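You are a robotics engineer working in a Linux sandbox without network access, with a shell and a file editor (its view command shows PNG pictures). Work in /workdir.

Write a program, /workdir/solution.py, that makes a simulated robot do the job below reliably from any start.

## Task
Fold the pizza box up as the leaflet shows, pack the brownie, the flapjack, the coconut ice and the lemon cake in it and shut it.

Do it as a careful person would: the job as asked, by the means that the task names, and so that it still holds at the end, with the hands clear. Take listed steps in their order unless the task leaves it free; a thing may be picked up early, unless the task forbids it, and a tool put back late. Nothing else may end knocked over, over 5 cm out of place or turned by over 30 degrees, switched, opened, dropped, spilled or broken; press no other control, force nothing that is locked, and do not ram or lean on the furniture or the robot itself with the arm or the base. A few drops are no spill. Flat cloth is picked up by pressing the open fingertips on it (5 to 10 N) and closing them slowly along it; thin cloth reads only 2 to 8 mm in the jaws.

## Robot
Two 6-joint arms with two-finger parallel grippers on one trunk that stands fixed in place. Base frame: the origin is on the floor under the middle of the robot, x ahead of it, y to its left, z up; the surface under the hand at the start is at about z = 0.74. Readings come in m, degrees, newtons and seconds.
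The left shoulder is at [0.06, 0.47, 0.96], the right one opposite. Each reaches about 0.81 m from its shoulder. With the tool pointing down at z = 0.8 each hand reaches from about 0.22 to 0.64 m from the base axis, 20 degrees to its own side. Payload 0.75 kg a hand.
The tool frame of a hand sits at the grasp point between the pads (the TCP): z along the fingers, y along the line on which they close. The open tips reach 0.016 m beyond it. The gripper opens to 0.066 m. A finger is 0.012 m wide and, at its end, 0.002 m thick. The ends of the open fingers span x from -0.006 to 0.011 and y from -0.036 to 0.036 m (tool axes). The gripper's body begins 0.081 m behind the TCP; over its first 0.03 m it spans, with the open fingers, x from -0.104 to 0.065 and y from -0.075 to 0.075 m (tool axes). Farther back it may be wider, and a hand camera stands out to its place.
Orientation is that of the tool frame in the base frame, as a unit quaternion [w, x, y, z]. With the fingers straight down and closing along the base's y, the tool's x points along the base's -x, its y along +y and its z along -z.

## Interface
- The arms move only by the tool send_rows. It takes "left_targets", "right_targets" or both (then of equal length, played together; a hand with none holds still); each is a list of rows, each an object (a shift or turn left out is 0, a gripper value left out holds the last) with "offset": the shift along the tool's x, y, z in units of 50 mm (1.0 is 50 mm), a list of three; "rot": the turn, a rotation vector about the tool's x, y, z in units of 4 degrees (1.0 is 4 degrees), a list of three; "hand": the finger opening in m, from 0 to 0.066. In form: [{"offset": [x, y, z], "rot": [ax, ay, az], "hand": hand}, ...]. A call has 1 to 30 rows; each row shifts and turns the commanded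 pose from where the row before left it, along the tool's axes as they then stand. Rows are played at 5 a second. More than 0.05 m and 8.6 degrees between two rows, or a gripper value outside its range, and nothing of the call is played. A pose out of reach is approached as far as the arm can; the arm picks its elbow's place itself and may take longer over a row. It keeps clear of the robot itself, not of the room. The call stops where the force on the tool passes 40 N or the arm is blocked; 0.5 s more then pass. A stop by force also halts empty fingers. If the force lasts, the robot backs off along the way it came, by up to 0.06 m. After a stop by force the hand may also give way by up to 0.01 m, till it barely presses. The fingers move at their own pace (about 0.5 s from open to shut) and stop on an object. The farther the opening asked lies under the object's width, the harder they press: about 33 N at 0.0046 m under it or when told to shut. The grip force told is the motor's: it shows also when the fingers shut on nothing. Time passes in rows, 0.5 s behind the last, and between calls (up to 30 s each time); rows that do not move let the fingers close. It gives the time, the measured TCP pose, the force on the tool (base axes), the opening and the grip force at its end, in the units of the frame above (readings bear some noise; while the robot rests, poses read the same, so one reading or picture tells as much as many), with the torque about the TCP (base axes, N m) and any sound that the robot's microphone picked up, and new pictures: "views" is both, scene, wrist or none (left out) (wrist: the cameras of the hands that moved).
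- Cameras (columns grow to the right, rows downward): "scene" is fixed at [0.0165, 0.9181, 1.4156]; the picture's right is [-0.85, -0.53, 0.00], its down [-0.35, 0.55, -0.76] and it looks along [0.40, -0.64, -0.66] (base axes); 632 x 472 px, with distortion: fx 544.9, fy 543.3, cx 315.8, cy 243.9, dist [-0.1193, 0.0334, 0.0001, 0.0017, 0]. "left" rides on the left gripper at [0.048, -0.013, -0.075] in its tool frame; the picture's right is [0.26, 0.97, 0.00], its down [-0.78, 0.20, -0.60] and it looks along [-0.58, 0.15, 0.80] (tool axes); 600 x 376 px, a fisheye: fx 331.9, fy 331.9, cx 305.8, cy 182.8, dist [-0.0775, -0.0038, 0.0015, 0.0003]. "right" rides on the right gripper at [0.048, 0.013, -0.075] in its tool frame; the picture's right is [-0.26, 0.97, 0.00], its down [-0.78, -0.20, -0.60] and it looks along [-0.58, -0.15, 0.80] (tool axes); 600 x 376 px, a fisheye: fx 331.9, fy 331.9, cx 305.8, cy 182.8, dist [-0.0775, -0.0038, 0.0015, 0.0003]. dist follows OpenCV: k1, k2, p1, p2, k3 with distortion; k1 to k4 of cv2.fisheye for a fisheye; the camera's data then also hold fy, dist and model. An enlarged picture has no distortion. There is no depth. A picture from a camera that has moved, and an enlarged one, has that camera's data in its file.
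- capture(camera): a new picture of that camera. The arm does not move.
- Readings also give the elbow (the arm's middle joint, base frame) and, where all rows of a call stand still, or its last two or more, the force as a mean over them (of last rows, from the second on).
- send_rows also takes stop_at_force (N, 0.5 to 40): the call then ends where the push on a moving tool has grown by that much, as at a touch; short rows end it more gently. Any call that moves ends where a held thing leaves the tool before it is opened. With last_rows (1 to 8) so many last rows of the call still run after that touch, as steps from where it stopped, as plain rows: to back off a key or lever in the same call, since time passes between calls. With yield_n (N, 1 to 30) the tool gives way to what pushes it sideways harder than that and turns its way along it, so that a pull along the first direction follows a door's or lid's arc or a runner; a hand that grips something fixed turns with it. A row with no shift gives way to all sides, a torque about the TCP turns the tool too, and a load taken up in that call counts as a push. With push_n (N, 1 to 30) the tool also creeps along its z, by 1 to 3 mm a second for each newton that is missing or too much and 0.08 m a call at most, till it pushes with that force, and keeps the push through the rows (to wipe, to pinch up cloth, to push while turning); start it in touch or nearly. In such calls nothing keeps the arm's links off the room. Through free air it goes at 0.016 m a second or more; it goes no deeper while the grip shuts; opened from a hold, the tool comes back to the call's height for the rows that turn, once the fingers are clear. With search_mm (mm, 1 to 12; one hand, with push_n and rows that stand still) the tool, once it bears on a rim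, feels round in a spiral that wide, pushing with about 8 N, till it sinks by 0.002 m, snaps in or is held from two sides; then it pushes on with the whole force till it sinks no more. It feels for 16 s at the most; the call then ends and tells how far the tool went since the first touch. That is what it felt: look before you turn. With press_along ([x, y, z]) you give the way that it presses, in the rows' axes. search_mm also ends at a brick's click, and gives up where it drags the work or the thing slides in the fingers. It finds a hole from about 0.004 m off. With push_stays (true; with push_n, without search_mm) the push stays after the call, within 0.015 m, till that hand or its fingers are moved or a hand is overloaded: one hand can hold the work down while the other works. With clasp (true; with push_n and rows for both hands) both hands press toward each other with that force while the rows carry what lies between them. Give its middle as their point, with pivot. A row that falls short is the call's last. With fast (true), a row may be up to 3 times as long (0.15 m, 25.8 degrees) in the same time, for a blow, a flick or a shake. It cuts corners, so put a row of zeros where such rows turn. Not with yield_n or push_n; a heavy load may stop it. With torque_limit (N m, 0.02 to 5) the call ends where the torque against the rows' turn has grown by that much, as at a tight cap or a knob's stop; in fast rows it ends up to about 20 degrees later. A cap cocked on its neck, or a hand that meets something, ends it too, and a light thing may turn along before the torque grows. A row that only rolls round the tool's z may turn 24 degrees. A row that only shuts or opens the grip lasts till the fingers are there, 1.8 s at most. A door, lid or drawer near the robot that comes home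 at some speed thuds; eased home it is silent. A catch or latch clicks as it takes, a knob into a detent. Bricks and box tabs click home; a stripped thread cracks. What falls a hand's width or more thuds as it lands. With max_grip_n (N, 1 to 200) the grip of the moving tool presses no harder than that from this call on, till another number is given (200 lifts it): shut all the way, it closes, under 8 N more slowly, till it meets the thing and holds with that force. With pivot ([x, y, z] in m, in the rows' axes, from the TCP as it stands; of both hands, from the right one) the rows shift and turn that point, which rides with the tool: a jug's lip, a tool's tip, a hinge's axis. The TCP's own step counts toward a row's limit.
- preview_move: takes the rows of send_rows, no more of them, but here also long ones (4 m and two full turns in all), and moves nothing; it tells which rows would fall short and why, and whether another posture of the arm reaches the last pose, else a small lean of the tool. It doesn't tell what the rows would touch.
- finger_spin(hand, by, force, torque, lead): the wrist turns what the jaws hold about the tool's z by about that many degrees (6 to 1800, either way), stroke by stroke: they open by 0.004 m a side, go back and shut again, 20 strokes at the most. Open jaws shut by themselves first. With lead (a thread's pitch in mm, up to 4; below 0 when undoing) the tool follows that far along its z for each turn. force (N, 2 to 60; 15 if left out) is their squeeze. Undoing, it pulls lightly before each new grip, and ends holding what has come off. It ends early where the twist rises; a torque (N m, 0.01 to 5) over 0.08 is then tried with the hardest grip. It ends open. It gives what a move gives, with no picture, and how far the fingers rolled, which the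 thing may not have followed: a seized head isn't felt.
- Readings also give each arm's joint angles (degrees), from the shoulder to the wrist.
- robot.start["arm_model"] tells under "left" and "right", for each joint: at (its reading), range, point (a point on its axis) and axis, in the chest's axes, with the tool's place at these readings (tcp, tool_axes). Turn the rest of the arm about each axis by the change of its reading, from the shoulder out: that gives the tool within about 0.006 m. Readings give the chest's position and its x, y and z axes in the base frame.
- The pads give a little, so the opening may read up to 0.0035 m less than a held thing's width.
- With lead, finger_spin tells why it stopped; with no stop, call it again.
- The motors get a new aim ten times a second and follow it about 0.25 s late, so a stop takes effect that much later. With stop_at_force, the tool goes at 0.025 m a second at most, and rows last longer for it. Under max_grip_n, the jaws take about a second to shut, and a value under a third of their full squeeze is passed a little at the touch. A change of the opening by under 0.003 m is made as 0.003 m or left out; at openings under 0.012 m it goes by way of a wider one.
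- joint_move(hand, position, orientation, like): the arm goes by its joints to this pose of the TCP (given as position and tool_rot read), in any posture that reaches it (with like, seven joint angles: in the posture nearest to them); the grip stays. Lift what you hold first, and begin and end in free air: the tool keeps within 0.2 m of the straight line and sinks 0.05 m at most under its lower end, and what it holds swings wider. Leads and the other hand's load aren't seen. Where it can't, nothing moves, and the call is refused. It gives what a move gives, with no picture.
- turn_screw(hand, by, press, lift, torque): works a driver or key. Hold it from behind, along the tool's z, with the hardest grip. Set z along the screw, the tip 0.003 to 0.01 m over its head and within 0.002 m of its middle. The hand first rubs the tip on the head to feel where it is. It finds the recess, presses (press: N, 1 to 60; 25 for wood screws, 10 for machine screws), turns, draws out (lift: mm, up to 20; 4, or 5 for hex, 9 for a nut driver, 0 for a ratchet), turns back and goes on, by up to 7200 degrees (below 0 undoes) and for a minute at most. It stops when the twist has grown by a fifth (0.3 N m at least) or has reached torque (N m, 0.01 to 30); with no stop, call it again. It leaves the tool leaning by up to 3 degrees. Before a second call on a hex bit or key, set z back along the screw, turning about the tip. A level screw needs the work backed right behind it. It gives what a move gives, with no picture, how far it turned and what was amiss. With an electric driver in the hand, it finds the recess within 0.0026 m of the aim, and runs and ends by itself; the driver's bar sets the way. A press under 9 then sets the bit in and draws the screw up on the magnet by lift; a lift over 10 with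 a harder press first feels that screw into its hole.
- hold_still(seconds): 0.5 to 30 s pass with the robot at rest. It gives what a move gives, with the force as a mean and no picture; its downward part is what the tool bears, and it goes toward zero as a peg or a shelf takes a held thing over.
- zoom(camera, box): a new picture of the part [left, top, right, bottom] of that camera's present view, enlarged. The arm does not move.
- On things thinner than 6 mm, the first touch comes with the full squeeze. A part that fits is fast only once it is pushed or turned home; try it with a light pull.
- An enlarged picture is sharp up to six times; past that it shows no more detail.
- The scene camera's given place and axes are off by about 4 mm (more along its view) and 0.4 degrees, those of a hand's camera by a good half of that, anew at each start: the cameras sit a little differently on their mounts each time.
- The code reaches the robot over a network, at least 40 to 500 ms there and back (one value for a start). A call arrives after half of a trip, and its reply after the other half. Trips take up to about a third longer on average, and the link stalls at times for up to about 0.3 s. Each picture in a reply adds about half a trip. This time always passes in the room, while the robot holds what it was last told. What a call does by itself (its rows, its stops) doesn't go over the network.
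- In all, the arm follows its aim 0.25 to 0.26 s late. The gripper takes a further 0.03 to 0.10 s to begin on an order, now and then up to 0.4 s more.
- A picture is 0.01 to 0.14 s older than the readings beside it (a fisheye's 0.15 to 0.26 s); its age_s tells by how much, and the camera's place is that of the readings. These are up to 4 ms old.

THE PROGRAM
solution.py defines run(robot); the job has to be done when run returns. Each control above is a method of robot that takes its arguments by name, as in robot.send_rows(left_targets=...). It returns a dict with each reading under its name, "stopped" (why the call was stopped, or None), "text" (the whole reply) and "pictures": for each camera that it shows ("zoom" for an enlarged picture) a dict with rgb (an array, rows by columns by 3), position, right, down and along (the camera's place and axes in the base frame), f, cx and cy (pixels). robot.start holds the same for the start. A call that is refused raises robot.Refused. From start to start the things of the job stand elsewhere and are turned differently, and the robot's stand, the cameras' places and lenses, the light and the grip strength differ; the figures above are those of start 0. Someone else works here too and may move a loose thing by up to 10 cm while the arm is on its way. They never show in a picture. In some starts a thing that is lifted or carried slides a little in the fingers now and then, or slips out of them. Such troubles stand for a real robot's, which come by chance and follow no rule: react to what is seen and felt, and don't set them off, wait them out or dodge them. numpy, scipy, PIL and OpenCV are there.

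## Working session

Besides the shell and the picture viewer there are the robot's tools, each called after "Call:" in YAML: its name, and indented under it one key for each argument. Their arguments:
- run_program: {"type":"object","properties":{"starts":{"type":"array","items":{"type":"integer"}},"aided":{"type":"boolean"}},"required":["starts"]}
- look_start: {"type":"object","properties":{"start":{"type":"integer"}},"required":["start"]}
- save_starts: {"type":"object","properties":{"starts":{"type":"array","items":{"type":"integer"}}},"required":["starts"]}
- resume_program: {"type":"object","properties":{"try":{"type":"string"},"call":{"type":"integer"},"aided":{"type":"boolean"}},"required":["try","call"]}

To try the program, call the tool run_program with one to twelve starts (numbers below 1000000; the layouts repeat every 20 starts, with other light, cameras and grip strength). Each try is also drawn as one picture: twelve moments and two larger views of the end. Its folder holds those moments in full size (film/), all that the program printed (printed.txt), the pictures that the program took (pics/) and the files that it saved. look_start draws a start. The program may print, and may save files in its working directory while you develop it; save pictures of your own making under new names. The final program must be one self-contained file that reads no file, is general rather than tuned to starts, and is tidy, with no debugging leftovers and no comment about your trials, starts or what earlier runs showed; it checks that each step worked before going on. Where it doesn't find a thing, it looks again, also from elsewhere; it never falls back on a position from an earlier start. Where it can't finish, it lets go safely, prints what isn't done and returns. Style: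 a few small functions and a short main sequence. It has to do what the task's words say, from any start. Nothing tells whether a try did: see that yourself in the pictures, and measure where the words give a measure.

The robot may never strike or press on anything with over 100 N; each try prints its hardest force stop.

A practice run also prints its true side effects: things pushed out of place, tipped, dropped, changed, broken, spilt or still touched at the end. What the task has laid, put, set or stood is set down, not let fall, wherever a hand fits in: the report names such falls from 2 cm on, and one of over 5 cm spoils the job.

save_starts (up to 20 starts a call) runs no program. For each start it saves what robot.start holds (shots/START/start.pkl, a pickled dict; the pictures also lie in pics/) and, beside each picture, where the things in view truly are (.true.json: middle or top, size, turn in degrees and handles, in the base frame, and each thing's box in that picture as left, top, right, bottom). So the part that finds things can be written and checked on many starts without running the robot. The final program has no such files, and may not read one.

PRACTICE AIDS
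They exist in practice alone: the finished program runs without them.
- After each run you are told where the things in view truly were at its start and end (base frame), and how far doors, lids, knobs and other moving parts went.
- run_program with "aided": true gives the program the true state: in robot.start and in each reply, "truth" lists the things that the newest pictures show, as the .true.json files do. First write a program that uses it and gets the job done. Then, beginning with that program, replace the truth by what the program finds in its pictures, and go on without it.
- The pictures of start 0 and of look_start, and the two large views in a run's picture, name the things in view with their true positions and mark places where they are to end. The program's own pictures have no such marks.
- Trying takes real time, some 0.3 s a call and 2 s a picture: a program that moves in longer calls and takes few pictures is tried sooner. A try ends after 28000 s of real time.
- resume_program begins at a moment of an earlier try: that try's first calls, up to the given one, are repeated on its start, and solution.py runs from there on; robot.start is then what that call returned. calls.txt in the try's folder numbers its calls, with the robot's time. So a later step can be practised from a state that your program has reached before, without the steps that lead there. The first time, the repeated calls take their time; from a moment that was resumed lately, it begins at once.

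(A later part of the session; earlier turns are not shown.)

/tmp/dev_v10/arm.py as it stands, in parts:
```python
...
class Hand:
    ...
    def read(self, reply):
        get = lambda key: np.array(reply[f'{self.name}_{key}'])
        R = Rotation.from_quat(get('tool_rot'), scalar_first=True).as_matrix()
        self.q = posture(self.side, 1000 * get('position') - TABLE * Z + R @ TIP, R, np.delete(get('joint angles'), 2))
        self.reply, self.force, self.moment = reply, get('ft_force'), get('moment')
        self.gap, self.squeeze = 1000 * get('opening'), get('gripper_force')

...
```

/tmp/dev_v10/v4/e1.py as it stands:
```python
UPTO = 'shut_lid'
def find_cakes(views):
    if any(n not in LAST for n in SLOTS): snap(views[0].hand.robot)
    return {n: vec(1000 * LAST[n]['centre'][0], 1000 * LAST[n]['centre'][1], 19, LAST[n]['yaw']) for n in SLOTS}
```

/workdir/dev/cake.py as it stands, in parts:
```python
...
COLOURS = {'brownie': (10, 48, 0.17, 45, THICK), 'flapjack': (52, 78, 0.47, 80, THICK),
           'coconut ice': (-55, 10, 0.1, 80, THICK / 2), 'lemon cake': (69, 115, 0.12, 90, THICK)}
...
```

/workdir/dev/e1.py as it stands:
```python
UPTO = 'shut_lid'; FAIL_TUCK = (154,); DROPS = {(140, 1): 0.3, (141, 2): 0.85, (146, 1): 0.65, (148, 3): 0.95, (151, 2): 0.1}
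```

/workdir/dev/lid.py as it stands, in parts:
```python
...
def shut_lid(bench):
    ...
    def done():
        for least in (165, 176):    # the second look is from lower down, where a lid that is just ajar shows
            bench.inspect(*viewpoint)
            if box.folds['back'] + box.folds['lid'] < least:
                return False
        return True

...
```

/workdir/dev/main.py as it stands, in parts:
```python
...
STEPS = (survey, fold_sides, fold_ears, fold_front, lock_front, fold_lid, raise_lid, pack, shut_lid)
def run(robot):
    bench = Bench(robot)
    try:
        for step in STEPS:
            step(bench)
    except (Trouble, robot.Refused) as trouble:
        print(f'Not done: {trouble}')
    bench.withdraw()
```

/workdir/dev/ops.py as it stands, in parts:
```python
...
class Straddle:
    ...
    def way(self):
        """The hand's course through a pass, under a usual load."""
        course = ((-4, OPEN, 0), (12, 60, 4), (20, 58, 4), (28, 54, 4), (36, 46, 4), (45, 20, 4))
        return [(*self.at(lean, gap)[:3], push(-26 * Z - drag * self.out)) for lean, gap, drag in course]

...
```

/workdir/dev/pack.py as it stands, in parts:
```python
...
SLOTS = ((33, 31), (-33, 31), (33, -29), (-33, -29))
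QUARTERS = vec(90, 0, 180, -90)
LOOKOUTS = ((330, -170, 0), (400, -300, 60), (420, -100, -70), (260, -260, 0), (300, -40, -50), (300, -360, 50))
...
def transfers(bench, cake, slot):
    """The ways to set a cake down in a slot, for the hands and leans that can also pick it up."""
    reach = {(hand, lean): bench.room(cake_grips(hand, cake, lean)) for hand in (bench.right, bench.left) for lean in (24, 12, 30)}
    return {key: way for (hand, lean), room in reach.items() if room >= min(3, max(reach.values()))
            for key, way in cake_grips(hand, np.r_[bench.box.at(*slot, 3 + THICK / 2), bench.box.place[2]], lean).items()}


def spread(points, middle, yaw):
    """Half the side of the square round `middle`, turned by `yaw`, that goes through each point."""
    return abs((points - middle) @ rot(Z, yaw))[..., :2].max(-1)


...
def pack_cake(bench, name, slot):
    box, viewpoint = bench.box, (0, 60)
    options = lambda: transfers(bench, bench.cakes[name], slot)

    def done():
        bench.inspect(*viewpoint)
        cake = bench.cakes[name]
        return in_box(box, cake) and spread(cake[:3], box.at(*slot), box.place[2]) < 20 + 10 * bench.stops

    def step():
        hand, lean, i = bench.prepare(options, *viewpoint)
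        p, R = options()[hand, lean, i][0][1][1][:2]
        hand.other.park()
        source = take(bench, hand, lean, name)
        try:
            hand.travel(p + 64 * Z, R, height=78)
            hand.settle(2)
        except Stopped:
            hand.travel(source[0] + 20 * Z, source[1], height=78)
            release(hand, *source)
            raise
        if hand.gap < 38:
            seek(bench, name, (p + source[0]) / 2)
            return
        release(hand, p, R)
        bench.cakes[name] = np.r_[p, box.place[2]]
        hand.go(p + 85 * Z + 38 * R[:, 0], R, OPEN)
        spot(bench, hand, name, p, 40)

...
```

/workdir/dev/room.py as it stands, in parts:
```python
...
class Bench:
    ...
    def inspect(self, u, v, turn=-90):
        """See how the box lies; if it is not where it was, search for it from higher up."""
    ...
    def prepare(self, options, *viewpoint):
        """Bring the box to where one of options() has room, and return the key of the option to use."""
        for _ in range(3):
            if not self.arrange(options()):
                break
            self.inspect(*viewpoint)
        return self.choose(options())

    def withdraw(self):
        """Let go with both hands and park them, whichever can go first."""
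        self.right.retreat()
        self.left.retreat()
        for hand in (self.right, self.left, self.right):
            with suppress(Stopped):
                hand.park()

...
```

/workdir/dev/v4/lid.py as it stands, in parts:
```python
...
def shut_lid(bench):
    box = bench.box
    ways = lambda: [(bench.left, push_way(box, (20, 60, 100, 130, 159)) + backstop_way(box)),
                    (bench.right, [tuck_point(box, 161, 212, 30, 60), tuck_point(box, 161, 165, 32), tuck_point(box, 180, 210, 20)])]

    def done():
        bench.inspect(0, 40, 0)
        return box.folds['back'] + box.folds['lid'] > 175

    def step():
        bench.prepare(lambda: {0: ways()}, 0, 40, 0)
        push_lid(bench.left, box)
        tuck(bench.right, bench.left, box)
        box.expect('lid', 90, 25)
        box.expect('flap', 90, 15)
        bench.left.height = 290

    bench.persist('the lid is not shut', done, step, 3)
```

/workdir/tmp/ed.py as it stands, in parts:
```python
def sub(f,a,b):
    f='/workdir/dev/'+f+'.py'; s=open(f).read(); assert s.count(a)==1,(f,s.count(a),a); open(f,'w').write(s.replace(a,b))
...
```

```bash
cd /workdir && cat dev/dbg.py; cat sum.sh; cat tmp/plan.py; cat tmp/lib.py
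```

```text
import pickle, time, os, glob, traceback
np.set_printoptions(suppress=True, linewidth=200, precision=1)
LOG = open('log.txt', 'w')
START = int(re.findall(r'start(\d+)', os.getcwd())[0])
TRUE = {'left side': 'near side', 'right side': 'far side', 'left front ear': 'near front ear', 'right front ear': 'far front ear', 'left back ear': 'near back ear',
        'right back ear': 'far back ear', 'front wall': 'front', 'wall top': 'top', 'inner wall': 'inner', 'back wall': 'back', 'lid': 'lid', 'left lid wing': 'near wing',
        'right lid wing': 'far wing', 'lid flap': 'flap'}
SHORT = {'near side': 'NS', 'far side': 'FS', 'near front ear': 'nf', 'far front ear': 'ff', 'near back ear': 'nb', 'far back ear': 'fb', 'front': 'F', 'top': 'T', 'inner': 'I',
         'back': 'B', 'lid': 'lid', 'near wing': 'nw', 'far wing': 'fw', 'flap': 'fl', 'floor': ''}
KNOWN, SHOWN, LAST, CALLS, VERBOSE, CLOCK = {}, {}, {}, [0], [True], [0]
def log(*a): print(*a, file=LOG, flush=True)
def truth(reply):
    T = {t['name'].replace('pizza box ', ''): t for t in reply.get('truth', [])}
    for k in ('brownie', 'flapjack', 'coconut ice', 'lemon cake', 'square cake slab'):
        if k in T and k in LAST and norm(np.subtract(T[k]['centre'], LAST[k]['centre'])) > 0.012 and T[k]['centre'][2] < 0.765: log('  MOVED', k, LAST[k]['centre'], T[k]['centre'], T[k]['yaw'], T[k]['tilt'])
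    LAST.update(T)
    KNOWN.update({TRUE[k]: t['now'] for k, t in T.items() if k in TRUE and 'now' in t})
    return T
def true_box():
    b = LAST.get('pizza box')
    return b and Box([b['centre'][0] * 1000, b['centre'][1] * 1000, b['yaw']], {**dict.fromkeys(NAMES, 0.0), **KNOWN})
def angles(reply):
    T = truth(reply); s = ''
    for k, v in KNOWN.items():
        if abs(v - SHOWN.get(k, 0)) > 1.5: s += f' {SHORT[k]}={v:.0f}'; SHOWN[k] = v
    if 'pizza box' in T:
        b = T['pizza box']; t = f' [{b["centre"][0]*1000:.0f},{b["centre"][1]*1000:.0f},{b["yaw"]:.0f}' + (f' tilt{b["tilt"]}]' if b['tilt'] else ']')
        if t != SHOWN.get('box'): s += t; SHOWN['box'] = t
    return s
def ints(v): return ','.join(f'{round(x)}' for x in v)
def trace(h):
    (p, R), (g, G) = h.pose(), h.goal(); r = h.reply
    words = [l[:100] for l in r['text'].split('\n') if any(w in l for w in ('sound', 'heard', 'click', 'thud', 'clear of'))]
    log(f'{h.name[0]}#{CALLS[0]} @{ints(g)} e{ints(p - g)} F{ints(h.force)} M{ints(100 * np.array(r[h.name + "_moment"])[:2])} a{ints(10 * rotvec(R @ G.T)[:2])} g{h.gap:.1f}/{h.squeeze:.0f}{angles(r)}', *words)
class Counted:
    def __init__(s, robot): s.robot, s.start, s.Refused = robot, robot.start, robot.Refused
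    def __getattr__(s, k):
        f = getattr(s.robot, k)
        def call(**o):
            CALLS[0] += 1
            try: r = f(**o)
            except s.Refused as e: log('  REFUSED', k, str(e)[:200]); raise
            truth(r); CLOCK[0] = r.get('t', CLOCK[0])
            if r.get('stopped'): log('  STOP', CALLS[0], r['stopped'][:90])
            if 'out of reach' in r.get('text', ''): log('  REACH', CALLS[0], [l[60:260] for l in r['text'].split('\n') if 'reach' in l])
            if 'heard' in r.get('text', ''): log('  HEARD', CALLS[0], [l[:80] for l in r['text'].split('\n') if 'heard' in l])
            return r
        return call
def wrap(owner, name):
    """Decorator: f(original, *args) replaces owner.name."""
    def deco(f):
        if owner is None: old = globals()[name]; globals()[name] = lambda *a, **k: f(old, *a, **k)
        else: old = getattr(owner, name); setattr(owner, name, lambda *a, **k: f(old, *a, **k))
    return deco
@wrap(Hand, 'play')
def _(old, self, steps, **o):
    try: return old(self, steps, **o)
    except Stopped as e: log('  STOPPED', e); raise
    finally:
        trace(self); DATA.append((self.name, self.sent, self.q, self.force, self.moment, self.gap, self.load))
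        if len(DATA) % 20 == 0: pickle.dump(DATA, open('data.pkl', 'wb'))
@wrap(Hand, 'look')
def _(old, self):
    v = old(self); v.call = CALLS[0]
    pickle.dump(dict(picture=v.picture, name=self.name, q=v.q, mount=self.mount, offsets=self.offsets, mount_error=self.mount_error, gains=self.gains, t=self.reply['t'], gap=self.gap,
                     truth=dict(LAST), known=dict(KNOWN), box=BENCH and BENCH[0].box and vars(BENCH[0].box)), open(f'view{CALLS[0]:04d}.pkl', 'wb'))
    return v
@wrap(View, 'follow')
def _(old, self, box, *a):
    ok, t = old(self, box, *a), true_box()
    folds = ' '.join(f'{SHORT[k]}={t.folds[k]:.0f}' + (f'({box.folds[k] - t.folds[k]:+.0f})' if abs(box.folds[k] - t.folds[k]) > 3.5 else '') for k in NAMES if abs(t.folds[k]) > 1 or abs(box.folds[k]) > 1) if t else \
        ' '.join(f'{SHORT[k]}={box.folds[k]:.0f}' for k in box.doubts)
    log('  seen' if ok else '  UNSEEN', self.call, f'[{ints((t or box).place)}] e{ints(box.place - (t or box).place)}', 'n' + ints(self.agreement(box)), folds)
    return ok
@wrap(Straddle, 'leave')
def _(old, self): log('  reached', round(self.reached), 'from', round(self.rest)); old(self)
@wrap(Straddle, 'share')
def _(old, self):
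    s = old(self)
    if s != SHOWN.get('share'): log('  share', round(s, 1)); SHOWN['share'] = s
    return s
@wrap(Straddle, 'pull')
def _(old, self, d): log('  carry pull'); old(self, d)
@wrap(Bench, 'carry')
def _(old, self, way, place): log('  carry', ints(place)); old(self, way, place)
@wrap(Bench, 'prepare')
def _(old, self, options, *a):
    key = old(self, options, *a); here = self.box.place[None]
    log('  room', round(self.rooms(options(), here).max()), round(self.box_room(here)[0]), str([getattr(k, 'name', k) for k in key]).replace(' ', '') if key else ''); return key
@wrap(None, 'crease')
def _(old, bench, name, *a): log('--', name); old(bench, name, *a)
@wrap(None, 'adjust')
def _(old, hands, box, sightings):
    m = old(hands, box, sightings); ADJ[:] = [s[-1] for s in sightings], m; return m
@wrap(None, 'calibrate')
def _(old, hands):
    try: box, views = old(hands)
    finally: log('  cal', ints(ADJ[0]), ints(ADJ[1]), hands[0].offsets, hands[1].offsets)
    if true_box(): log('  cal place', box.place - true_box().place)
    return box, views
@wrap(None, 'spot')
def _(old, bench, hand, name, *a):
    ok, t, c = old(bench, hand, name, *a), LAST.get(name), bench.cakes[name]
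    log('  cake', name[:4], 'seen' if ok else 'UNSEEN', CALLS[0], ints(c), 'e' + ints([*(c[:2] - 1000 * np.array(t['centre'][:2])), (c[3] - t['yaw'] + 45) % 90 - 45]) if t else ''); return ok
@wrap(None, 'find_cakes')
def _(old, views):
    cakes, m = old(views); log('  cakes', round(m, 2), *[ints(c[:2] - 1000 * np.array(LAST[n]['centre'][:2])) for n, c in cakes.items() if n in LAST]); return cakes, m
@wrap(None, 'fold_ear')
def _(old, bench, name, *a): log('--', name); old(bench, name, *a)
@wrap(None, 'tuck')
def _(old, *a):
    if START in FAIL_TUCK and not SHOWN.get('failed'): SHOWN['failed'] = 1; log('  STOP injected at 0 N'); raise Stopped('injected')
    old(*a)
@wrap(None, 'take')
def _(old, bench, hand, lean, name):
    r = old(bench, hand, lean, name); SHOWN['takes'] = SHOWN.get('takes', 0) + 1
    if (START, SHOWN['takes']) in DROPS: SHOWN['drop'] = DROPS[START, SHOWN['takes']]
    return r
@wrap(Hand, 'travel')
def _(old, self, p, R, *a, **k):
    if 'drop' not in SHOWN: return old(self, p, R, *a, **k)
    t, (p0, R0) = SHOWN.pop('drop'), self.goal()
    old(self, vec(*(p0 + t * (p - p0))[:2], p[2]), rot(rotvec(R @ R0.T), t) @ R0, *a, **k)
    log('  TROUBLE injected drop', t); self.grip(60, 200); self.grip(36, 4)
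    old(self, p, R, *a, **k)
ADJ, BENCH, DATA = [], [], []
def snap(robot, cam='scene'): robot.capture(camera=cam)
def save(name, bench):
    """Checkpoint for resume_program."""
    state = dict(hands=[{k: v for k, v in vars(h).items() if k not in ('robot', 'reply', 'other')} for h in (bench.left, bench.right)], known=KNOWN, last=LAST, calls=CALLS[0],
                 box=vars(bench.box), table=vars(bench.table), cakes=bench.cakes)
    pickle.dump(state, open(f'ck_{name}.pkl', 'wb')); log('CKPT', name, CALLS[0], f't{CLOCK[0]:.0f}')
def made(cls, d):
    o = cls.__new__(cls); vars(o).update(d); return o
def load(robot, file):
    s = pickle.load(open(file, 'rb'))
    left, right = (made(Hand, {**d, 'robot': robot, 'reply': robot.start}) for d in s['hands'])
    left.other, right.other = right, left
    KNOWN.update(s['known']); LAST.update(s['last']); CALLS[0] = s['calls']
    return made(Bench, dict(robot=robot, left=left, right=right, box=made(Box, {'finished': {}, **s['box']}), table=made(Table, s['table']), cakes=s['cakes']))
def run(robot):
    robot, names = Counted(robot), [f.__name__ for f in STEPS]
    truth(robot.start)
    if robot.start['t'] > 0:
        tag = open('/workdir/dev/resume.txt').read().split()
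        bench, names = load(robot, glob.glob(f'/workdir/runs/{tag[0]}_start{START}/ck_{tag[1]}.pkl')[0]), tag[2:] or names[names.index(tag[1]) + 1:]
    else:
        bench, names = Bench(robot), names[:names.index(UPTO) + 1]
    BENCH.append(bench)
    while names:
        name = names.pop(0)
        try:
            log('---', name)
            globals()[name](bench)
            save(name, bench)
        except Exception as e:
            log('TROUBLE', repr(e), '' if isinstance(e, Trouble) else traceback.format_exc())
            bench.withdraw()
            names = ['fold_lid'] * ('fold_lid' in names and name != 'survey')
    bench.withdraw()
#!/usr/bin/env python3
"""sum.sh [starts...] (env R run, S first stage regex, V=1 verbose): compact summary of a run's logs"""
import sys,re,os,glob
run=os.environ.get('R') or sorted(os.listdir('/workdir/runs'))[-1][:3]
for d in sorted(glob.glob(f'/workdir/runs/{run}_start*'),key=lambda d:int(d.split('start')[1])):
    n=d.split('start')[1]
    if sys.argv[1:] and n not in sys.argv[1:]: continue
    out,old,on,place=f'\n#{n}',{},not os.environ.get('S'),None
    gauge=(0,0,0)
    for f in sorted(glob.glob(f'/workdir/runs/*_start{n}/log.txt')):
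        g=re.findall(r'cal place \[(.*)\]',open(f).read())
        if g and f.split('/')[3][:3]<=run: gauge=[float(x) for x in g[0].split()]
    for l in open(d+'/log.txt'):
        l=l.strip(); add=''
        if l.startswith('---'):
            if os.environ.get('S') and re.search(os.environ['S'],l): on=True
            if os.environ.get('E') and re.search(os.environ['E'],l): on=False
            add='\n '+l[4:].replace('fold_','')+':'
        elif l.startswith('--'): add=' |'
        elif l.startswith(('seen','UNSEEN')):
            m=re.search(r'(\d+) \[(.*?)\] e(\S+) n(\S+) ?(.*)',l); p=[int(x) for x in m[2].split(',')]; e=[int(x)-round(g) for x,g in zip(m[3].split(','),gauge)]
            if l[0]=='U': add+=f' UNSEEN{m[1]}({m[4]})'
            if not place or max(abs(a-b) for a,b in zip(p,place))>12: add+=f' [{m[2]}]'
            place=p
            if max(abs(e[0]),abs(e[1]),2*abs(e[2]))>4 and l[0]=='s': add+=' e'+','.join(map(str,e))
            for k,v,err in re.findall(r'(\w+)=(-?\d+)(?:\((\S+)\))?',m[5]):
                v,err=int(v),int(err or 0); o=old.get(k,(0,0))
                if abs(v-o[0])>(2 if v<10 else 6) or abs(err)>7 and abs(err-o[1])>5: add+=f' {k}={v}'+(f'({err:+})' if err else ''); old[k]=v,err
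        elif l.startswith('STOP '): add=' STOP'+(re.findall(r'at (\d+) N',l) or ['slip'])[0]
        elif l.startswith('STOPPED'): add=' NOREACH' if 'reach' in l else ''
        elif l.startswith('REACH'): add=' GUARD'+l.split()[1]
        elif l.startswith('HEARD'): add=' '+re.search(r'heard: ([^\'"]*)',l)[1]
        elif l.startswith('reached'): add=' r'+l.split()[1]
        elif l.startswith('room'): w=l.split(); add=f' room{w[1]},{w[2]}' if min(int(w[1]),int(w[2]))<2 else ''
        elif l.startswith('carry'): add=' >pull' if 'pull' in l else ' >'
        elif l.startswith('CKPT'): add=' @'+l.split()[2]
        elif l.startswith('cal place'): add=' '+l[10:]
        elif l.startswith(('TROUBLE','MOVED','REFUSED','cake','File','Error')): add=' '+l[:150]
        if on or l.startswith('TROUBLE'): out+=add
    print(out,end='')
print()
from lib import *
from multiprocessing import Pool
import time
def stages(b):
    box=b.box; F=box.folds; L,R=b.left,b.right
    for n in sorted(('far side','near side'),key=lambda name: min(ENOUGH,b.room(straddles(b,name))),reverse=True):
        yield SH[n],lambda:straddles(b,n)
        F[n]=78
    for name in EARS:
        su,sv=np.sign(PANELS[name][1]); ang=163 if sv>0 else 142
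        yield SH[name],lambda:{0:[(R,pin_way(box,-62*su*(sv<0),-184,3)),(L,[ear_point(box,name,0,78,36)]+[ear_point(box,name,f) for f in np.linspace(0,ang,9)])]}
        F[name]=90
    yield 'I',lambda:straddles(b,'inner')
    F['inner']=80
    yield 'F',lambda:straddles(b,'front')
    F['front']=50
    yield 'lock',lambda:{0:[(R,press_way(box)+hold_way(box)),(L,[roll_point(box,*v) for v in (((-105, 90), 54, 6), ((-43, 65), 42, 21), ((-72, 19), 11, 0))])]}
    F.update(LOCKED)
    for n in ('far wing','near wing','flap'):
        yield SH[n],lambda:straddles(b,n)
        F[n]=84 if 'wing' in n else 55
    yield 'raise',lambda:{0:[(R, pin_way(box, -86.5, -50, 53)), (L, [lift_point(box, angle) for angle in (0, 30, 60, 85, 106)])]}
    F['back']=38
    slots=dict(zip(sorted(COLOURS, key=lambda name: norm(b.cakes[name][:3] - shoulder(1))), SLOTS))
    for name in COLOURS:
        yield 'c',lambda: transfers(b,b.cakes[name],slots[name])
    yield 'shut',lambda:{0:[(L, push_way(box, (20, 60, 100, 130, 159)) + backstop_way(box)),(R, [tuck_point(box, 161, 212, 30, 60, 0, 18), tuck_point(box, 161, 198, 30, 0, 0, 16), tuck_point(box, 161, 165, 32), tuck_point(box, 180, 210, 20)])]}
def latest(k):
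    F=[f for f in sorted(glob.glob('/workdir/runs/06[3-9]_start*/ck_survey.pkl')+glob.glob('/workdir/runs/07*_start*/ck_survey.pkl')) if int(f.split('start')[1].split('/')[0])%20==k]
    return F[-1] if F else None
def one(n):
    f=latest(n)
    if not f: return f'#{n} none'
    b,V=survey_of(f.split('/')[3][:3],f.split('start')[1].split('/')[0]); b.stops=0; b.table=Table(V,b.box,b.cakes.values())
    out=f'#{n} '
    b.carry=lambda way,place: setattr(b.box,'place',place.copy())
    for name,o in stages(b):
        s=''
        if os.environ.get('P') and name not in ('raise','c','shut'): b.box.place=vec(390,150,-5); continue
        for _ in range(3):
            if not b.arrange(o()): break
            s+=f'[{ints(b.box.place)}]'
        r=min(b.room(o()),b.box_room(b.box.place[None])[0])
        best=np.minimum(b.rooms(o(),PLACES).max(0),b.box_room(PLACES)).max() if r<3 else 0
        if name=='c': k=b.choose(o()); name=f'{k[0].name[0]}{k[1]}.{k[2]}:'; s+=' '
        if s or r<5: out+=f' {name}{s}{b.room(o()):.0f}'+(f',{r:.0f}/{best:.0f}' if r<3 else '')
    return out
if __name__=='__main__':
    for s in Pool(2).imap(one,list(map(int,sys.argv[1:])) or range(20)): print(s,flush=True)
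import sys,glob,pickle,os,json
for f in ('arm','see','cake','cal','room','ops','lid','pack','main'): exec(open(f'/workdir/dev/{f}.py').read())
sys.path.insert(0,'/workdir/tmp'); from viz import sheet
np.set_printoptions(suppress=True, linewidth=200, precision=1)
def made(cls, d):
    o = cls.__new__(cls); vars(o).update(d); return o
def loadview(f,hands=None):
    d=pickle.load(open(f,'rb')); h=made(Hand,{'gains':np.ones(3),**d,'side':1 if d['name']=='left' else -1})
    if hands: h=hands[h.side<0]; h.q=d['q']
    v=View(d['picture'],h); b=d['truth'].get('pizza box')
    t=Box([b['centre'][0]*1000,b['centre'][1]*1000,b['yaw']],{**dict.fromkeys(NAMES,0.0),**d['known']}) if b else None
    return v,t,d
def loadbench(f):
    s=pickle.load(open(f,'rb')); L,R=(made(Hand,{'gains':np.ones(3),**d}) for d in s['hands'])
    L.other,R.other=R,L
    return made(Bench,dict(left=L,right=R,box=made(Box,{'outcomes':[],'finished':{},**s['box']}),table=made(Table,s['table']),cakes=s['cakes']))
def ints(v): return ','.join(f'{round(x)}' for x in v)
SH={'near side': 'NS', 'far side': 'FS', 'near front ear': 'nf', 'far front ear': 'ff', 'near back ear': 'nb', 'far back ear': 'fb', 'front': 'F', 'top': 'T', 'inner': 'I','back': 'B', 'lid': 'lid', 'near wing': 'nw', 'far wing': 'fw', 'flap': 'fl', 'floor': ''}

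def survey_of(run,n):
    d=f'/workdir/runs/{run}_start{n}'; b=loadbench(d+'/ck_survey.pkl'); calls=pickle.load(open(d+'/ck_survey.pkl','rb'))['calls']
    V=[loadview(f,(b.left,b.right))[0] for f in sorted(glob.glob(d+'/view*')) if int(f[-8:-4])<=calls]
    if run=='059':
        for v in V[:16]: v.develop(); v.balance()
        for v in V: v.develop()
    return b,V
def cloud(gap):
    B=lambda x0,x1,y0,y1,z0,z1: np.stack(np.meshgrid(*[np.linspace(a,b,int(abs(b-a)/8)+2) for a,b in ((x0,x1),(y0,y1),(z0,z1))]),-1).reshape(-1,3)
    P=[B(-22,18,-75,75,-114,-88),B(40,64,-28,28,-110,-86),B(-115,-30,-24,24,-154,-105),B(-35,35,-35,35,-260,-114)]
    for z in np.arange(0,88,8): 
        w=min(28,6+.344*z); P+=[B(-w,w,s*gap/2,s*(gap/2+2+min(26,.445*z)),-z,-z) for s in (1,-1)]
    return np.concatenate(P)
def apart(a,b):
    from scipy.spatial import cKDTree
    return cKDTree(a[0]+cloud(a[2] or 0)@a[1].T).query(b[0]+cloud(b[2] or 0)@b[1].T)[0].min()
```

```bash
cd /workdir/tmp && python3 - <<'E'
s=open('plan.py').read()
s=s.replace("""        yield 'c',lambda: transfers(b,b.cakes[name],slots[name])""","""        b.slot=slots[name]
        yield 'c',lambda: transfers(b,b.cakes[name],slots[name])""")
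s=s.replace("""name=f'{k[0].name[0]}{k[1]}.{k[2]}:'""","""name=f'{"B" if b.slot[1]>0 else "F"}{"+" if b.slot[0]>0 else "-"}{k[0].name[0]}{k[1]}.{k[2]}:'""")
open('plan.py','w').write(s)
E
time P=1 python3 plan.py; cd ..; grep -h "room.*right',30\|room.*left',30" runs/07[01]_start*/log.txt | sort | uniq -c | head -30
```

```text
#0  F-r24.0: 5 B-r24.0:[330,76,0] 20 F+r24.0: 20 B+l24.0: 14
#1  B-r24.0:[300,118,8] 12 B+l24.1: 14 F-r24.0: 19 F+r24.0: 16
#2  B+l24.0: 14 B-r24.0:[320,76,0] 20 F+r24.0: 20 F-r24.0: 20
#3  B+l24.0: 16 B-r30.0:[350,90,8] 15 F+r24.0: 15 F-r24.0: 20
#4  F+r24.0:[350,90,0] 20 F-r24.0: 20 B+r24.0:[360,34,-8] 20 B-r24.0: 20
#5  F+r24.0:[340,104,-8] 20 F-r24.0: 20 B+l24.0: 14 B-r30.0: 10
#6  B-l24.0: 14 B+l24.0: 14 F-r30.0: 8 F+r24.0:[340,104,-8] 20
#7  F+r24.0:[340,118,-8] 20 F-r24.0: 20 B+r24.0:[300,76,-8] 20 B-r24.0: 16
#8  B-r24.0:[350,62,0] 20 F-r24.0: 20 B+r24.0: 8 F+r24.0: 20
#9  B-r24.0:[340,76,0] 20 F-r24.0: 20 B+r30.0: 9 F+r24.0: 20
#10  B+r24.0:[310,62,-8] 20 F+r24.0: 20 B-r24.0: 20 F-r12.0: 18
#11  F+r24.0:[350,104,-8] 20 B+r24.0:[310,62,-8] 20 F-r12.0: 18 B-r24.0: 20
#12  B-l24.0: 14 F-r30.0: 9 B+l24.0: 14 F+l24.1: 14
#13  B-r24.0:[340,76,0] 20 B+r30.0: 9 F-r24.0: 20 F+r24.0: 20
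#14  F+r30.0:[340,118,-8] 20 B+r24.0:[330,48,-8] 20 F-r24.0: 20 B-r24.0: 20
#15  F-r30.0: 9 F+r24.0:[280,132,0] 20 B-l24.2: 13 B+l24.0: 14
#16  raise[370,174,0]20 F-r24.0:[340,132,0] 20 F+r30.0: 9 B-r24.0:[330,76,0] 20 B+r30.0: 10
#17  F-r30.0: 9 F+r24.0:[350,104,-8] 20 B-r30.0: 10 B+r24.0:[310,62,-8] 20
#18  F-r30.0: 8 F+r24.0:[360,90,-8] 20 B-r30.0: 13 B+r24.0:[360,20,0] 20
#19  B+r24.0:[300,62,-8] 20 B-r12.0: 7 F+r24.0: 20 F-r12.2: 15
      1   room 15 16 ['right',30,0]
      1   room 20 43 ['right',30,0]
real	1m14.910s
user	2m12.764s
sys	0m10.123s
```

```bash
cd /workdir/tmp && python3 - <<'E'
s=open('plan.py').read()
s=s.replace("""    for name in COLOURS:
        b.slot""","""    yield 'all',lambda: {0: [next(iter(transfers(b, b.cakes[name], slot).values()))[0] for name, slot in slots.items()]}
    for name in COLOURS:
        b.slot""")
s=s.replace("('raise','c','shut')","('raise','c','shut','all')")
open('plan.py','w').write(s)
E
time P=1 python3 plan.py
```

```text
#0  all[310,62,0]17 F-r24.0: 20 B-r24.0: 20 F+r24.0: 20 B+r24.0: 17
#1  all[290,104,8][310,90,-8]12 B-r24.0: 19 B+l24.0: 14 F-r24.0: 12 F+r24.0: 19
#2  all[330,76,-16]13 B+l24.0: 14 B-r24.0: 17 F+r24.0: 20 F-r12.0: 18
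#3  all[330,90,0]4 B+l24.0: 16 B-r24.0: 18 F+r24.0: 20 F-r24.0: 20
#4  all[360,34,-8]20 F+r24.0: 20 F-r24.0: 20 B+r24.0: 20 B-r24.0: 20
#5  all[330,90,-24]11 F+r24.0: 19 F-r12.0: 18 B+l24.0: 14 B-r30.0: 14
#6  all[310,48,8]19 B-r24.0: 20 B+r24.0: 19 F-r24.0: 20 F+r24.0: 20
#7  all[320,62,-8]20 F+r24.0: 20 F-r24.0: 20 B+r24.0: 20 B-r24.0: 20
#8  all[350,20,0]20 B-r24.0: 20 F-r24.0: 20 B+r24.0: 20 F+r24.0: 20
#9  all[320,48,0]20 B-r24.0: 20 F-r24.0: 20 B+r24.0: 20 F+r24.0: 20
#10  all[320,48,0]20 B+r24.0: 20 F+r24.0: 20 B-r24.0: 20 F-r24.0: 20
#11  all[320,48,0]20 F+r24.0: 20 B+r24.0: 20 F-r24.0: 20 B-r24.0: 20
#12  all[260,132,0]-8,-8/-0 B-l24.2: 13 F-r24.0:[320,146,0] 20 B+l24.0: 14 F+l24.0: 14
#13  all[340,48,-8]20 B-r24.0: 20 B+r24.0: 20 F-r24.0: 20 F+r24.0: 20
#14  all[330,48,-8]20 F+r30.0: 20 B+r24.0: 20 F-r24.0: 20 B-r24.0: 20
#15  all[260,132,0][310,118,-24]5 F-r12.0: 10 F+r24.0: 19 B-l24.0: 14 B+l24.0: 14
#16  raise[370,174,0]20 all[330,48,-8]20 F-r24.0: 20 F+r24.0: 20 B-r24.0: 20 B+r24.0: 20
#17  all[320,48,0]20 F-r24.0: 20 F+r24.0: 20 B-r24.0: 20 B+r24.0: 20
#18  all[360,20,0]20 F-r24.0: 20 F+r24.0: 20 B-r24.0: 20 B+r24.0: 20
#19  all[340,48,-32]19 B+r24.0: 20 B-r24.0: 20 F+r24.0: 19 F-r24.0: 20
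real	1m25.017s
user	2m29.016s
sys	0m11.016s
```

```bash
cd /workdir/tmp && cat > e.py <<'E'
from ed import *
sub('main','''    for name in COLOURS:
        pack_cake(bench, name, slots[name])
''','''    make_room(bench, slots)
    for name in COLOURS:
        pack_cake(bench, name, slots[name])
''')
sub('main','''    try:
        for step in STEPS:
            step(bench)
    except (Trouble, robot.Refused) as trouble:
        print(f'Not done: {trouble}')
    bench.withdraw()''','''    for i, step in enumerate(STEPS):
        try:
            step(bench)
        except (Trouble, robot.Refused) as trouble:
            print(f'Giving up: {trouble}. Not done:', ', '.join(rest.__name__.replace('_', ' ') for rest in STEPS[i:]))
            break
    bench.withdraw()''')
sub('pack','''def spread(points''','''def make_room(bench, slots):
    """While the box is empty, slide it to where every cake can be set down in the preferred way."""
    preferred = lambda name: next(iter(transfers(bench, bench.cakes[name], slots[name]).values()))
    try:
        bench.prepare(lambda: {0: [part for name in slots for part in preferred(name)]}, *INSIDE)
    except Stopped:
        bench.withdraw()


def spread(points''')
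sub('pack','''QUARTERS =''','''INSIDE = (0, 60)
QUARTERS =''')
sub('pack','''    box, viewpoint = bench.box, (0, 60)
    options = lambda''','''    box = bench.box
    options = lambda''')
sub('pack','bench.inspect(*viewpoint)','bench.inspect(*INSIDE)')
sub('pack','bench.prepare(options, *viewpoint)','bench.prepare(options, *INSIDE)')
E
python3 e.py; cd ..; echo "UPTO = 'shut_lid'; FAIL_TUCK = (); DROPS = {}" > dev/e1.py; ./mk.sh dbg e1; cp -r dev /tmp/dev_v11
```

```text
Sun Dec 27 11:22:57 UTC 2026
```

Call:
run_program:
  starts: [160,161,162,163,165,166,172,174,175,177,178,179]
  aided: true

```text
start 160: the program ran to its end; ended at 1878 s after 1094 calls; force stops 4, the hardest at 46 N; side effects: none; picture: runs/072_start160/film.png
truly, at the start (base frame, m): pizza box middle [0.404, 0.283, 0.741], turned -12.0 degrees; brownie middle [0.478, -0.174, 0.759], turned -91.0 degrees; pizza box inside top [0.404, 0.285, 0.743], turned -12.0 degrees; flapjack middle [0.479, -0.088, 0.759], turned -89.0 degrees; coconut ice middle [0.378, -0.174, 0.759], turned -87.0 degrees; lemon cake middle [0.379, -0.088, 0.759], turned -90.0 degrees; pizza box left front ear middle [0.27, 0.191, 0.741], turned to -0.0 degrees (shut 90.0, open 0.0); pizza box wall top middle [0.374, 0.14, 0.741], turned to -0.0 degrees (shut 90.0, open 0.0); pizza box front wall middle [0.38, 0.168, 0.741], turned to -0.0 degrees (shut 90.0, open 0.0); pizza box inner wall middle [0.368, 0.112, 0.741], turned to 0.0 degrees (shut 90.0, open 0.0); pizza box left side middle [0.294, 0.306, 0.741], turned to 0.0 degrees (shut 90.0, open 0.0); pizza box right front ear middle [0.49, 0.146, 0.741], turned to -0.0 degrees (shut 90.0, open 0.0); pizza box right side middle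 [0.514, 0.261, 0.741], turned to 0.0 degrees (shut 90.0, open 0.0); square cake slab middle [0.428, -0.131, 0.744], turned -90.0 degrees; pizza box left back ear middle [0.318, 0.42, 0.741], turned to 0.0 degrees (shut 90.0, open 0.0); pizza box back wall middle [0.428, 0.398, 0.741], turned to -0.0 degrees (shut 90.0, open 0.0)
truly, at the end (base frame, m): pizza box middle [0.301, 0.052, 0.741], turned 8.0 degrees; pizza box inside top [0.301, 0.053, 0.743], turned 8.0 degrees; feeding bottle middle [0.49, -0.63, 0.793], turned -90.0 degrees; pizza box back wall middle [0.289, 0.143, 0.767], turned to 88.0 degrees (shut 90.0, open 0.0); square cake slab middle [0.428, -0.131, 0.744], turned -90.0 degrees; pizza box wall top middle [0.313, -0.036, 0.793], turned to 74.6 degrees (shut 90.0, open 0.0); feeding bottle middle [0.49, -0.72, 0.793], turned -110.0 degrees; pizza box lid middle [0.301, 0.058, 0.789], turned to 94.2 degrees (shut 90.0, open 0.0); pizza box front wall middle [0.314, -0.039, 0.767], turned to 89.7 degrees (shut 90.0, open 0.0); pizza box inner wall middle [0.313, -0.033, 0.769], turned to 104.9 degrees (shut 90.0, open 0.0); pizza box right lid wing middle [0.382, 0.067, 0.769], turned to 90.4 degrees (shut 90.0, open 0.0); pizza box right side middle [0.387, 0.063, 0.767], turned to 89.7 degrees (shut 90.0, open 0.0)
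truly, parts that move: pizza box left front ear turns from 90 (shut) to 0 (open) degrees: -0 at the start, -4.7 to 142.5 on the way, 89.6 at the end; pizza box wall top turns from 90 (shut) to 0 (open) degrees: -0 at the start, -0.3 to 80 on the way, 74.6 at the end; pizza box front wall turns from 90 (shut) to 0 (open) degrees: -0 at the start, -2.2 to 91.8 on the way, 89.7 at the end; pizza box inner wall turns from 90 (shut) to 0 (open) degrees: 0 at the start, -0.1 to 154.7 on the way, 104.9 at the end; pizza box left side turns from 90 (shut) to 0 (open) degrees: 0 at the start, 0 to 136.9 on the way, 89.7 at the end; pizza box right front ear turns from 90 (shut) to 0 (open) degrees: -0 at the start, -28 to 142.6 on the way, 89.6 at the end; pizza box right side turns from 90 (shut) to 0 (open) degrees: 0 at the start, 0 to 146.8 on the way, 89.7 at the end; pizza box left back ear turns from 90 (shut) to 0 (open) degrees: 0 at the start, -4.7 to 163.5 on the way, 92.1 at the end

start 161: the program ran to its end; ended at 1808 s after 971 calls; force stops 0; side effects: none; picture: runs/072_start161/film.png
truly, at the start (base frame, m): pizza box middle [0.352, 0.281, 0.741], turned -17.0 degrees; brownie middle [0.522, -0.01, 0.759], turned 0.0 degrees; pizza box inside top [0.353, 0.283, 0.743], turned -17.0 degrees; flapjack middle [0.436, -0.011, 0.759], turned 2.0 degrees; coconut ice middle [0.523, -0.11, 0.759], turned 4.0 degrees; lemon cake middle [0.437, -0.111, 0.759], turned 1.0 degrees; pizza box right side middle [0.46, 0.249, 0.741], turned to 0.0 degrees (shut 90.0, open 0.0); pizza box front wall middle [0.319, 0.169, 0.741], turned to -0.0 degrees (shut 90.0, open 0.0); pizza box back wall middle [0.386, 0.393, 0.741], turned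 to -0.0 degrees (shut 90.0, open 0.0); pizza box right front ear middle [0.426, 0.136, 0.741], turned to -0.0 degrees (shut 90.0, open 0.0); pizza box wall top middle [0.31, 0.141, 0.741], turned to -0.0 degrees (shut 90.0, open 0.0); pizza box left side middle [0.245, 0.313, 0.741], turned to 0.0 degrees (shut 90.0, open 0.0); pizza box right back ear middle [0.493, 0.361, 0.741], turned to 0.0 degrees (shut 90.0, open 0.0); pizza box inner wall middle [0.302, 0.114, 0.741], turned to 0.0 degrees (shut 90.0, open 0.0); pizza box left front ear middle [0.211, 0.201, 0.741], turned to -0.0 degrees (shut 90.0, open 0.0); pizza box left back ear middle [0.278, 0.425, 0.741], turned to 0.0 degrees (shut 90.0, open 0.0)
truly, at the end (base frame, m): pizza box middle [0.312, 0.089, 0.741], turned -15.0 degrees; feeding bottle middle [0.44, -0.58, 0.793], turned -90.0 degrees; feeding bottle middle [0.44, -0.67, 0.793], turned -110.0 degrees; pizza box back wall middle [0.337, 0.178, 0.767], turned to 87.8 degrees (shut 90.0, open 0.0); pizza box left lid wing middle [0.234, 0.115, 0.769], turned to 88.0 degrees (shut 90.0, open 0.0); pizza box lid middle [0.314, 0.096, 0.789], turned to 94.3 degrees (shut 90.0, open 0.0); pizza box left side middle [0.229, 0.112, 0.767], turned to 89.6 degrees (shut 90.0, open 0.0); feeding bottle middle [0.44, -0.76, 0.793], turned -70.0 degrees; pizza box right lid wing middle [0.393, 0.071, 0.769], turned to 88.1 degrees (shut 90.0, open 0.0); pizza box wall top middle [0.288, 0.004, 0.793], turned to 77.2 degrees (shut 90.0, open 0.0); pizza box right side middle [0.396, 0.066, 0.767], turned to 89.6 degrees (shut 90.0, open 0.0)
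truly, parts that move: pizza box right side turns from 90 (shut) to 0 (open) degrees: 0 at the start, 0 to 134.2 on the way, 89.6 at the end; pizza box front wall turns from 90 (shut) to 0 (open) degrees: -0 at the start, -1.1 to 90.9 on the way, 89.6 at the end; pizza box back wall turns from 90 (shut) to 0 (open) degrees: -0 at the start, -0.6 to 90.7 on the way, 87.8 at the end; pizza box right front ear turns from 90 (shut) to 0 (open) degrees: -0 at the start, -2.9 to 141.1 on the way, 89.6 at the end; pizza box wall top turns from 90 (shut) to 0 (open) degrees: -0 at the start, -0.2 to 81.3 on the way, 77.2 at the end; pizza box left side turns from 90 (shut) to 0 (open) degrees: 0 at the start, 0 to 138.8 on the way, 89.6 at the end; pizza box right back ear turns from 90 (shut) to 0 (open) degrees: 0 at the start, -0.6 to 163.1 on the way, 90 at the end; pizza box inner wall turns from 90 (shut) to 0 (open) degrees: 0 at the start, -0.3 to 144.6 on the way, 101.8 at the end

start 162: the program ran to its end; ended at 1760 s after 989 calls; force stops 0; side effects: none; picture: runs/072_start162/film.png
truly, at the start (base frame, m): pizza box middle [0.401, 0.159, 0.742], turned -8.0 degrees; brownie middle [0.351, -0.092, 0.759], turned 58.0 degrees; pizza box inside top [0.401, 0.161, 0.743], turned -8.0 degrees; flapjack middle [0.306, -0.165, 0.759], turned 60.0 degrees; coconut ice middle [0.436, -0.144, 0.759], turned 62.0 degrees; lemon cake middle [0.391, -0.218, 0.759], turned 59.0 degrees; square cake slab middle [0.371, -0.155, 0.744], turned 59.0 degrees; pizza box left side middle [0.29, 0.174, 0.742], turned to -0.0 degrees (shut 90.0, open 0.0); pizza box back wall middle [0.417, 0.276, 0.742], turned to 0.0 degrees (shut 90.0,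 open 0.0); pizza box inner wall middle [0.378, -0.014, 0.742], turned to 0.0 degrees (shut 90.0, open 0.0); pizza box front wall middle [0.386, 0.043, 0.742], turned to -0.0 degrees (shut 90.0, open 0.0); pizza box left back ear middle [0.306, 0.29, 0.742], turned to 0.0 degrees (shut 90.0, open 0.0); pizza box right side middle [0.512, 0.145, 0.742], turned to 0.0 degrees (shut 90.0, open 0.0); pizza box left front ear middle [0.274, 0.058, 0.742], turned to 0.0 degrees (shut 90.0, open 0.0); pizza box wall top middle [0.382, 0.015, 0.742], turned to -0.0 degrees (shut 90.0, open 0.0); pizza box right back ear middle [0.528, 0.26, 0.742], turned to 0.0 degrees (shut 90.0, open 0.0)
truly, at the end (base frame, m): pizza box middle [0.318, 0.071, 0.741], turned -16.0 degrees; square cake slab middle [0.371, -0.155, 0.744], turned 59.0 degrees; feeding bottle middle [0.44, -0.68, 0.793], turned -90.0 degrees; pizza box back wall middle [0.343, 0.161, 0.767], turned to 87.8 degrees (shut 90.0, open 0.0); pizza box left lid wing middle [0.239, 0.098, 0.769], turned to 88.0 degrees (shut 90.0, open 0.0); pizza box left side middle [0.234, 0.095, 0.767], turned to 89.6 degrees (shut 90.0, open 0.0); pizza box lid middle [0.32, 0.078, 0.789], turned to 94.3 degrees (shut 90.0, open 0.0); feeding bottle middle [0.44, -0.77, 0.793], turned -110.0 degrees; pizza box wall top middle [0.294, -0.014, 0.793], turned to 75.9 degrees (shut 90.0, open 0.0); pizza box front wall middle [0.293, -0.017, 0.767], turned to 89.6 degrees (shut 90.0, open 0.0); pizza box inner wall middle [0.295, -0.01, 0.769], turned to 103.1 degrees (shut 90.0, open 0.0)
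truly, parts that move: pizza box left side turns from 90 (shut) to 0 (open) degrees: -0 at the start, -0 to 138.9 on the way, 89.6 at the end; pizza box back wall turns from 90 (shut) to 0 (open) degrees: 0 at the start, -0.9 to 90.7 on the way, 87.8 at the end; pizza box inner wall turns from 90 (shut) to 0 (open) degrees: 0 at the start, -0.1 to 147.8 on the way, 103.1 at the end; pizza box front wall turns from 90 (shut) to 0 (open) degrees: -0 at the start, -0.7 to 93.5 on the way, 89.6 at the end; pizza box left back ear turns from 90 (shut) to 0 (open) degrees: 0 at the start, -8.8 to 163.5 on the way, 89.9 at the end; pizza box right side turns from 90 (shut) to 0 (open) degrees: 0 at the start, 0 to 139.6 on the way, 89.6 at the end; pizza box left front ear turns from 90 (shut) to 0 (open) degrees: 0 at the start, -8.8 to 140.7 on the way, 89.6 at the end; pizza box wall top turns from 90 (shut) to 0 (open) degrees: -0 at the start, -0.3 to 79.7 on the way, 75.9 at the end

start 163: the program ran to its end; ended at 1594 s after 1025 calls; force stops 1, the hardest at 40 N; side effects: none; picture: runs/072_start163/film.png
truly, at the start (base frame, m): pizza box middle [0.483, 0.297, 0.741], turned 21.0 degrees; brownie middle [0.426, -0.059, 0.759], turned 72.0 degrees; pizza box inside top [0.482, 0.298, 0.743], turned 21.0 degrees; flapjack middle [0.399, -0.14, 0.759], turned 73.0 degrees; coconut ice middle [0.521, -0.089, 0.759], turned 76.0 degrees; lemon cake middle [0.495, -0.171, 0.759], turned 72.0 degrees; pizza box left side middle [0.378, 0.257, 0.741], turned to 0.0 degrees (shut 90.0, open 0.0); pizza box left front ear middle [0.419, 0.147, 0.741], turned to -0.0 degrees (shut 90.0, open 0.0); square cake slab middle [0.46,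 -0.115, 0.744], turned 72.0 degrees; pizza box left back ear middle [0.337, 0.367, 0.741], turned to 0.0 degrees (shut 90.0, open 0.0); pizza box front wall middle [0.524, 0.187, 0.741], turned to -0.0 degrees (shut 90.0, open 0.0); pizza box wall top middle [0.534, 0.16, 0.741], turned to -0.0 degrees (shut 90.0, open 0.0); pizza box inner wall middle [0.544, 0.133, 0.741], turned to 0.0 degrees (shut 90.0, open 0.0); pizza box back wall middle [0.442, 0.407, 0.741], turned to -0.0 degrees (shut 90.0, open 0.0)
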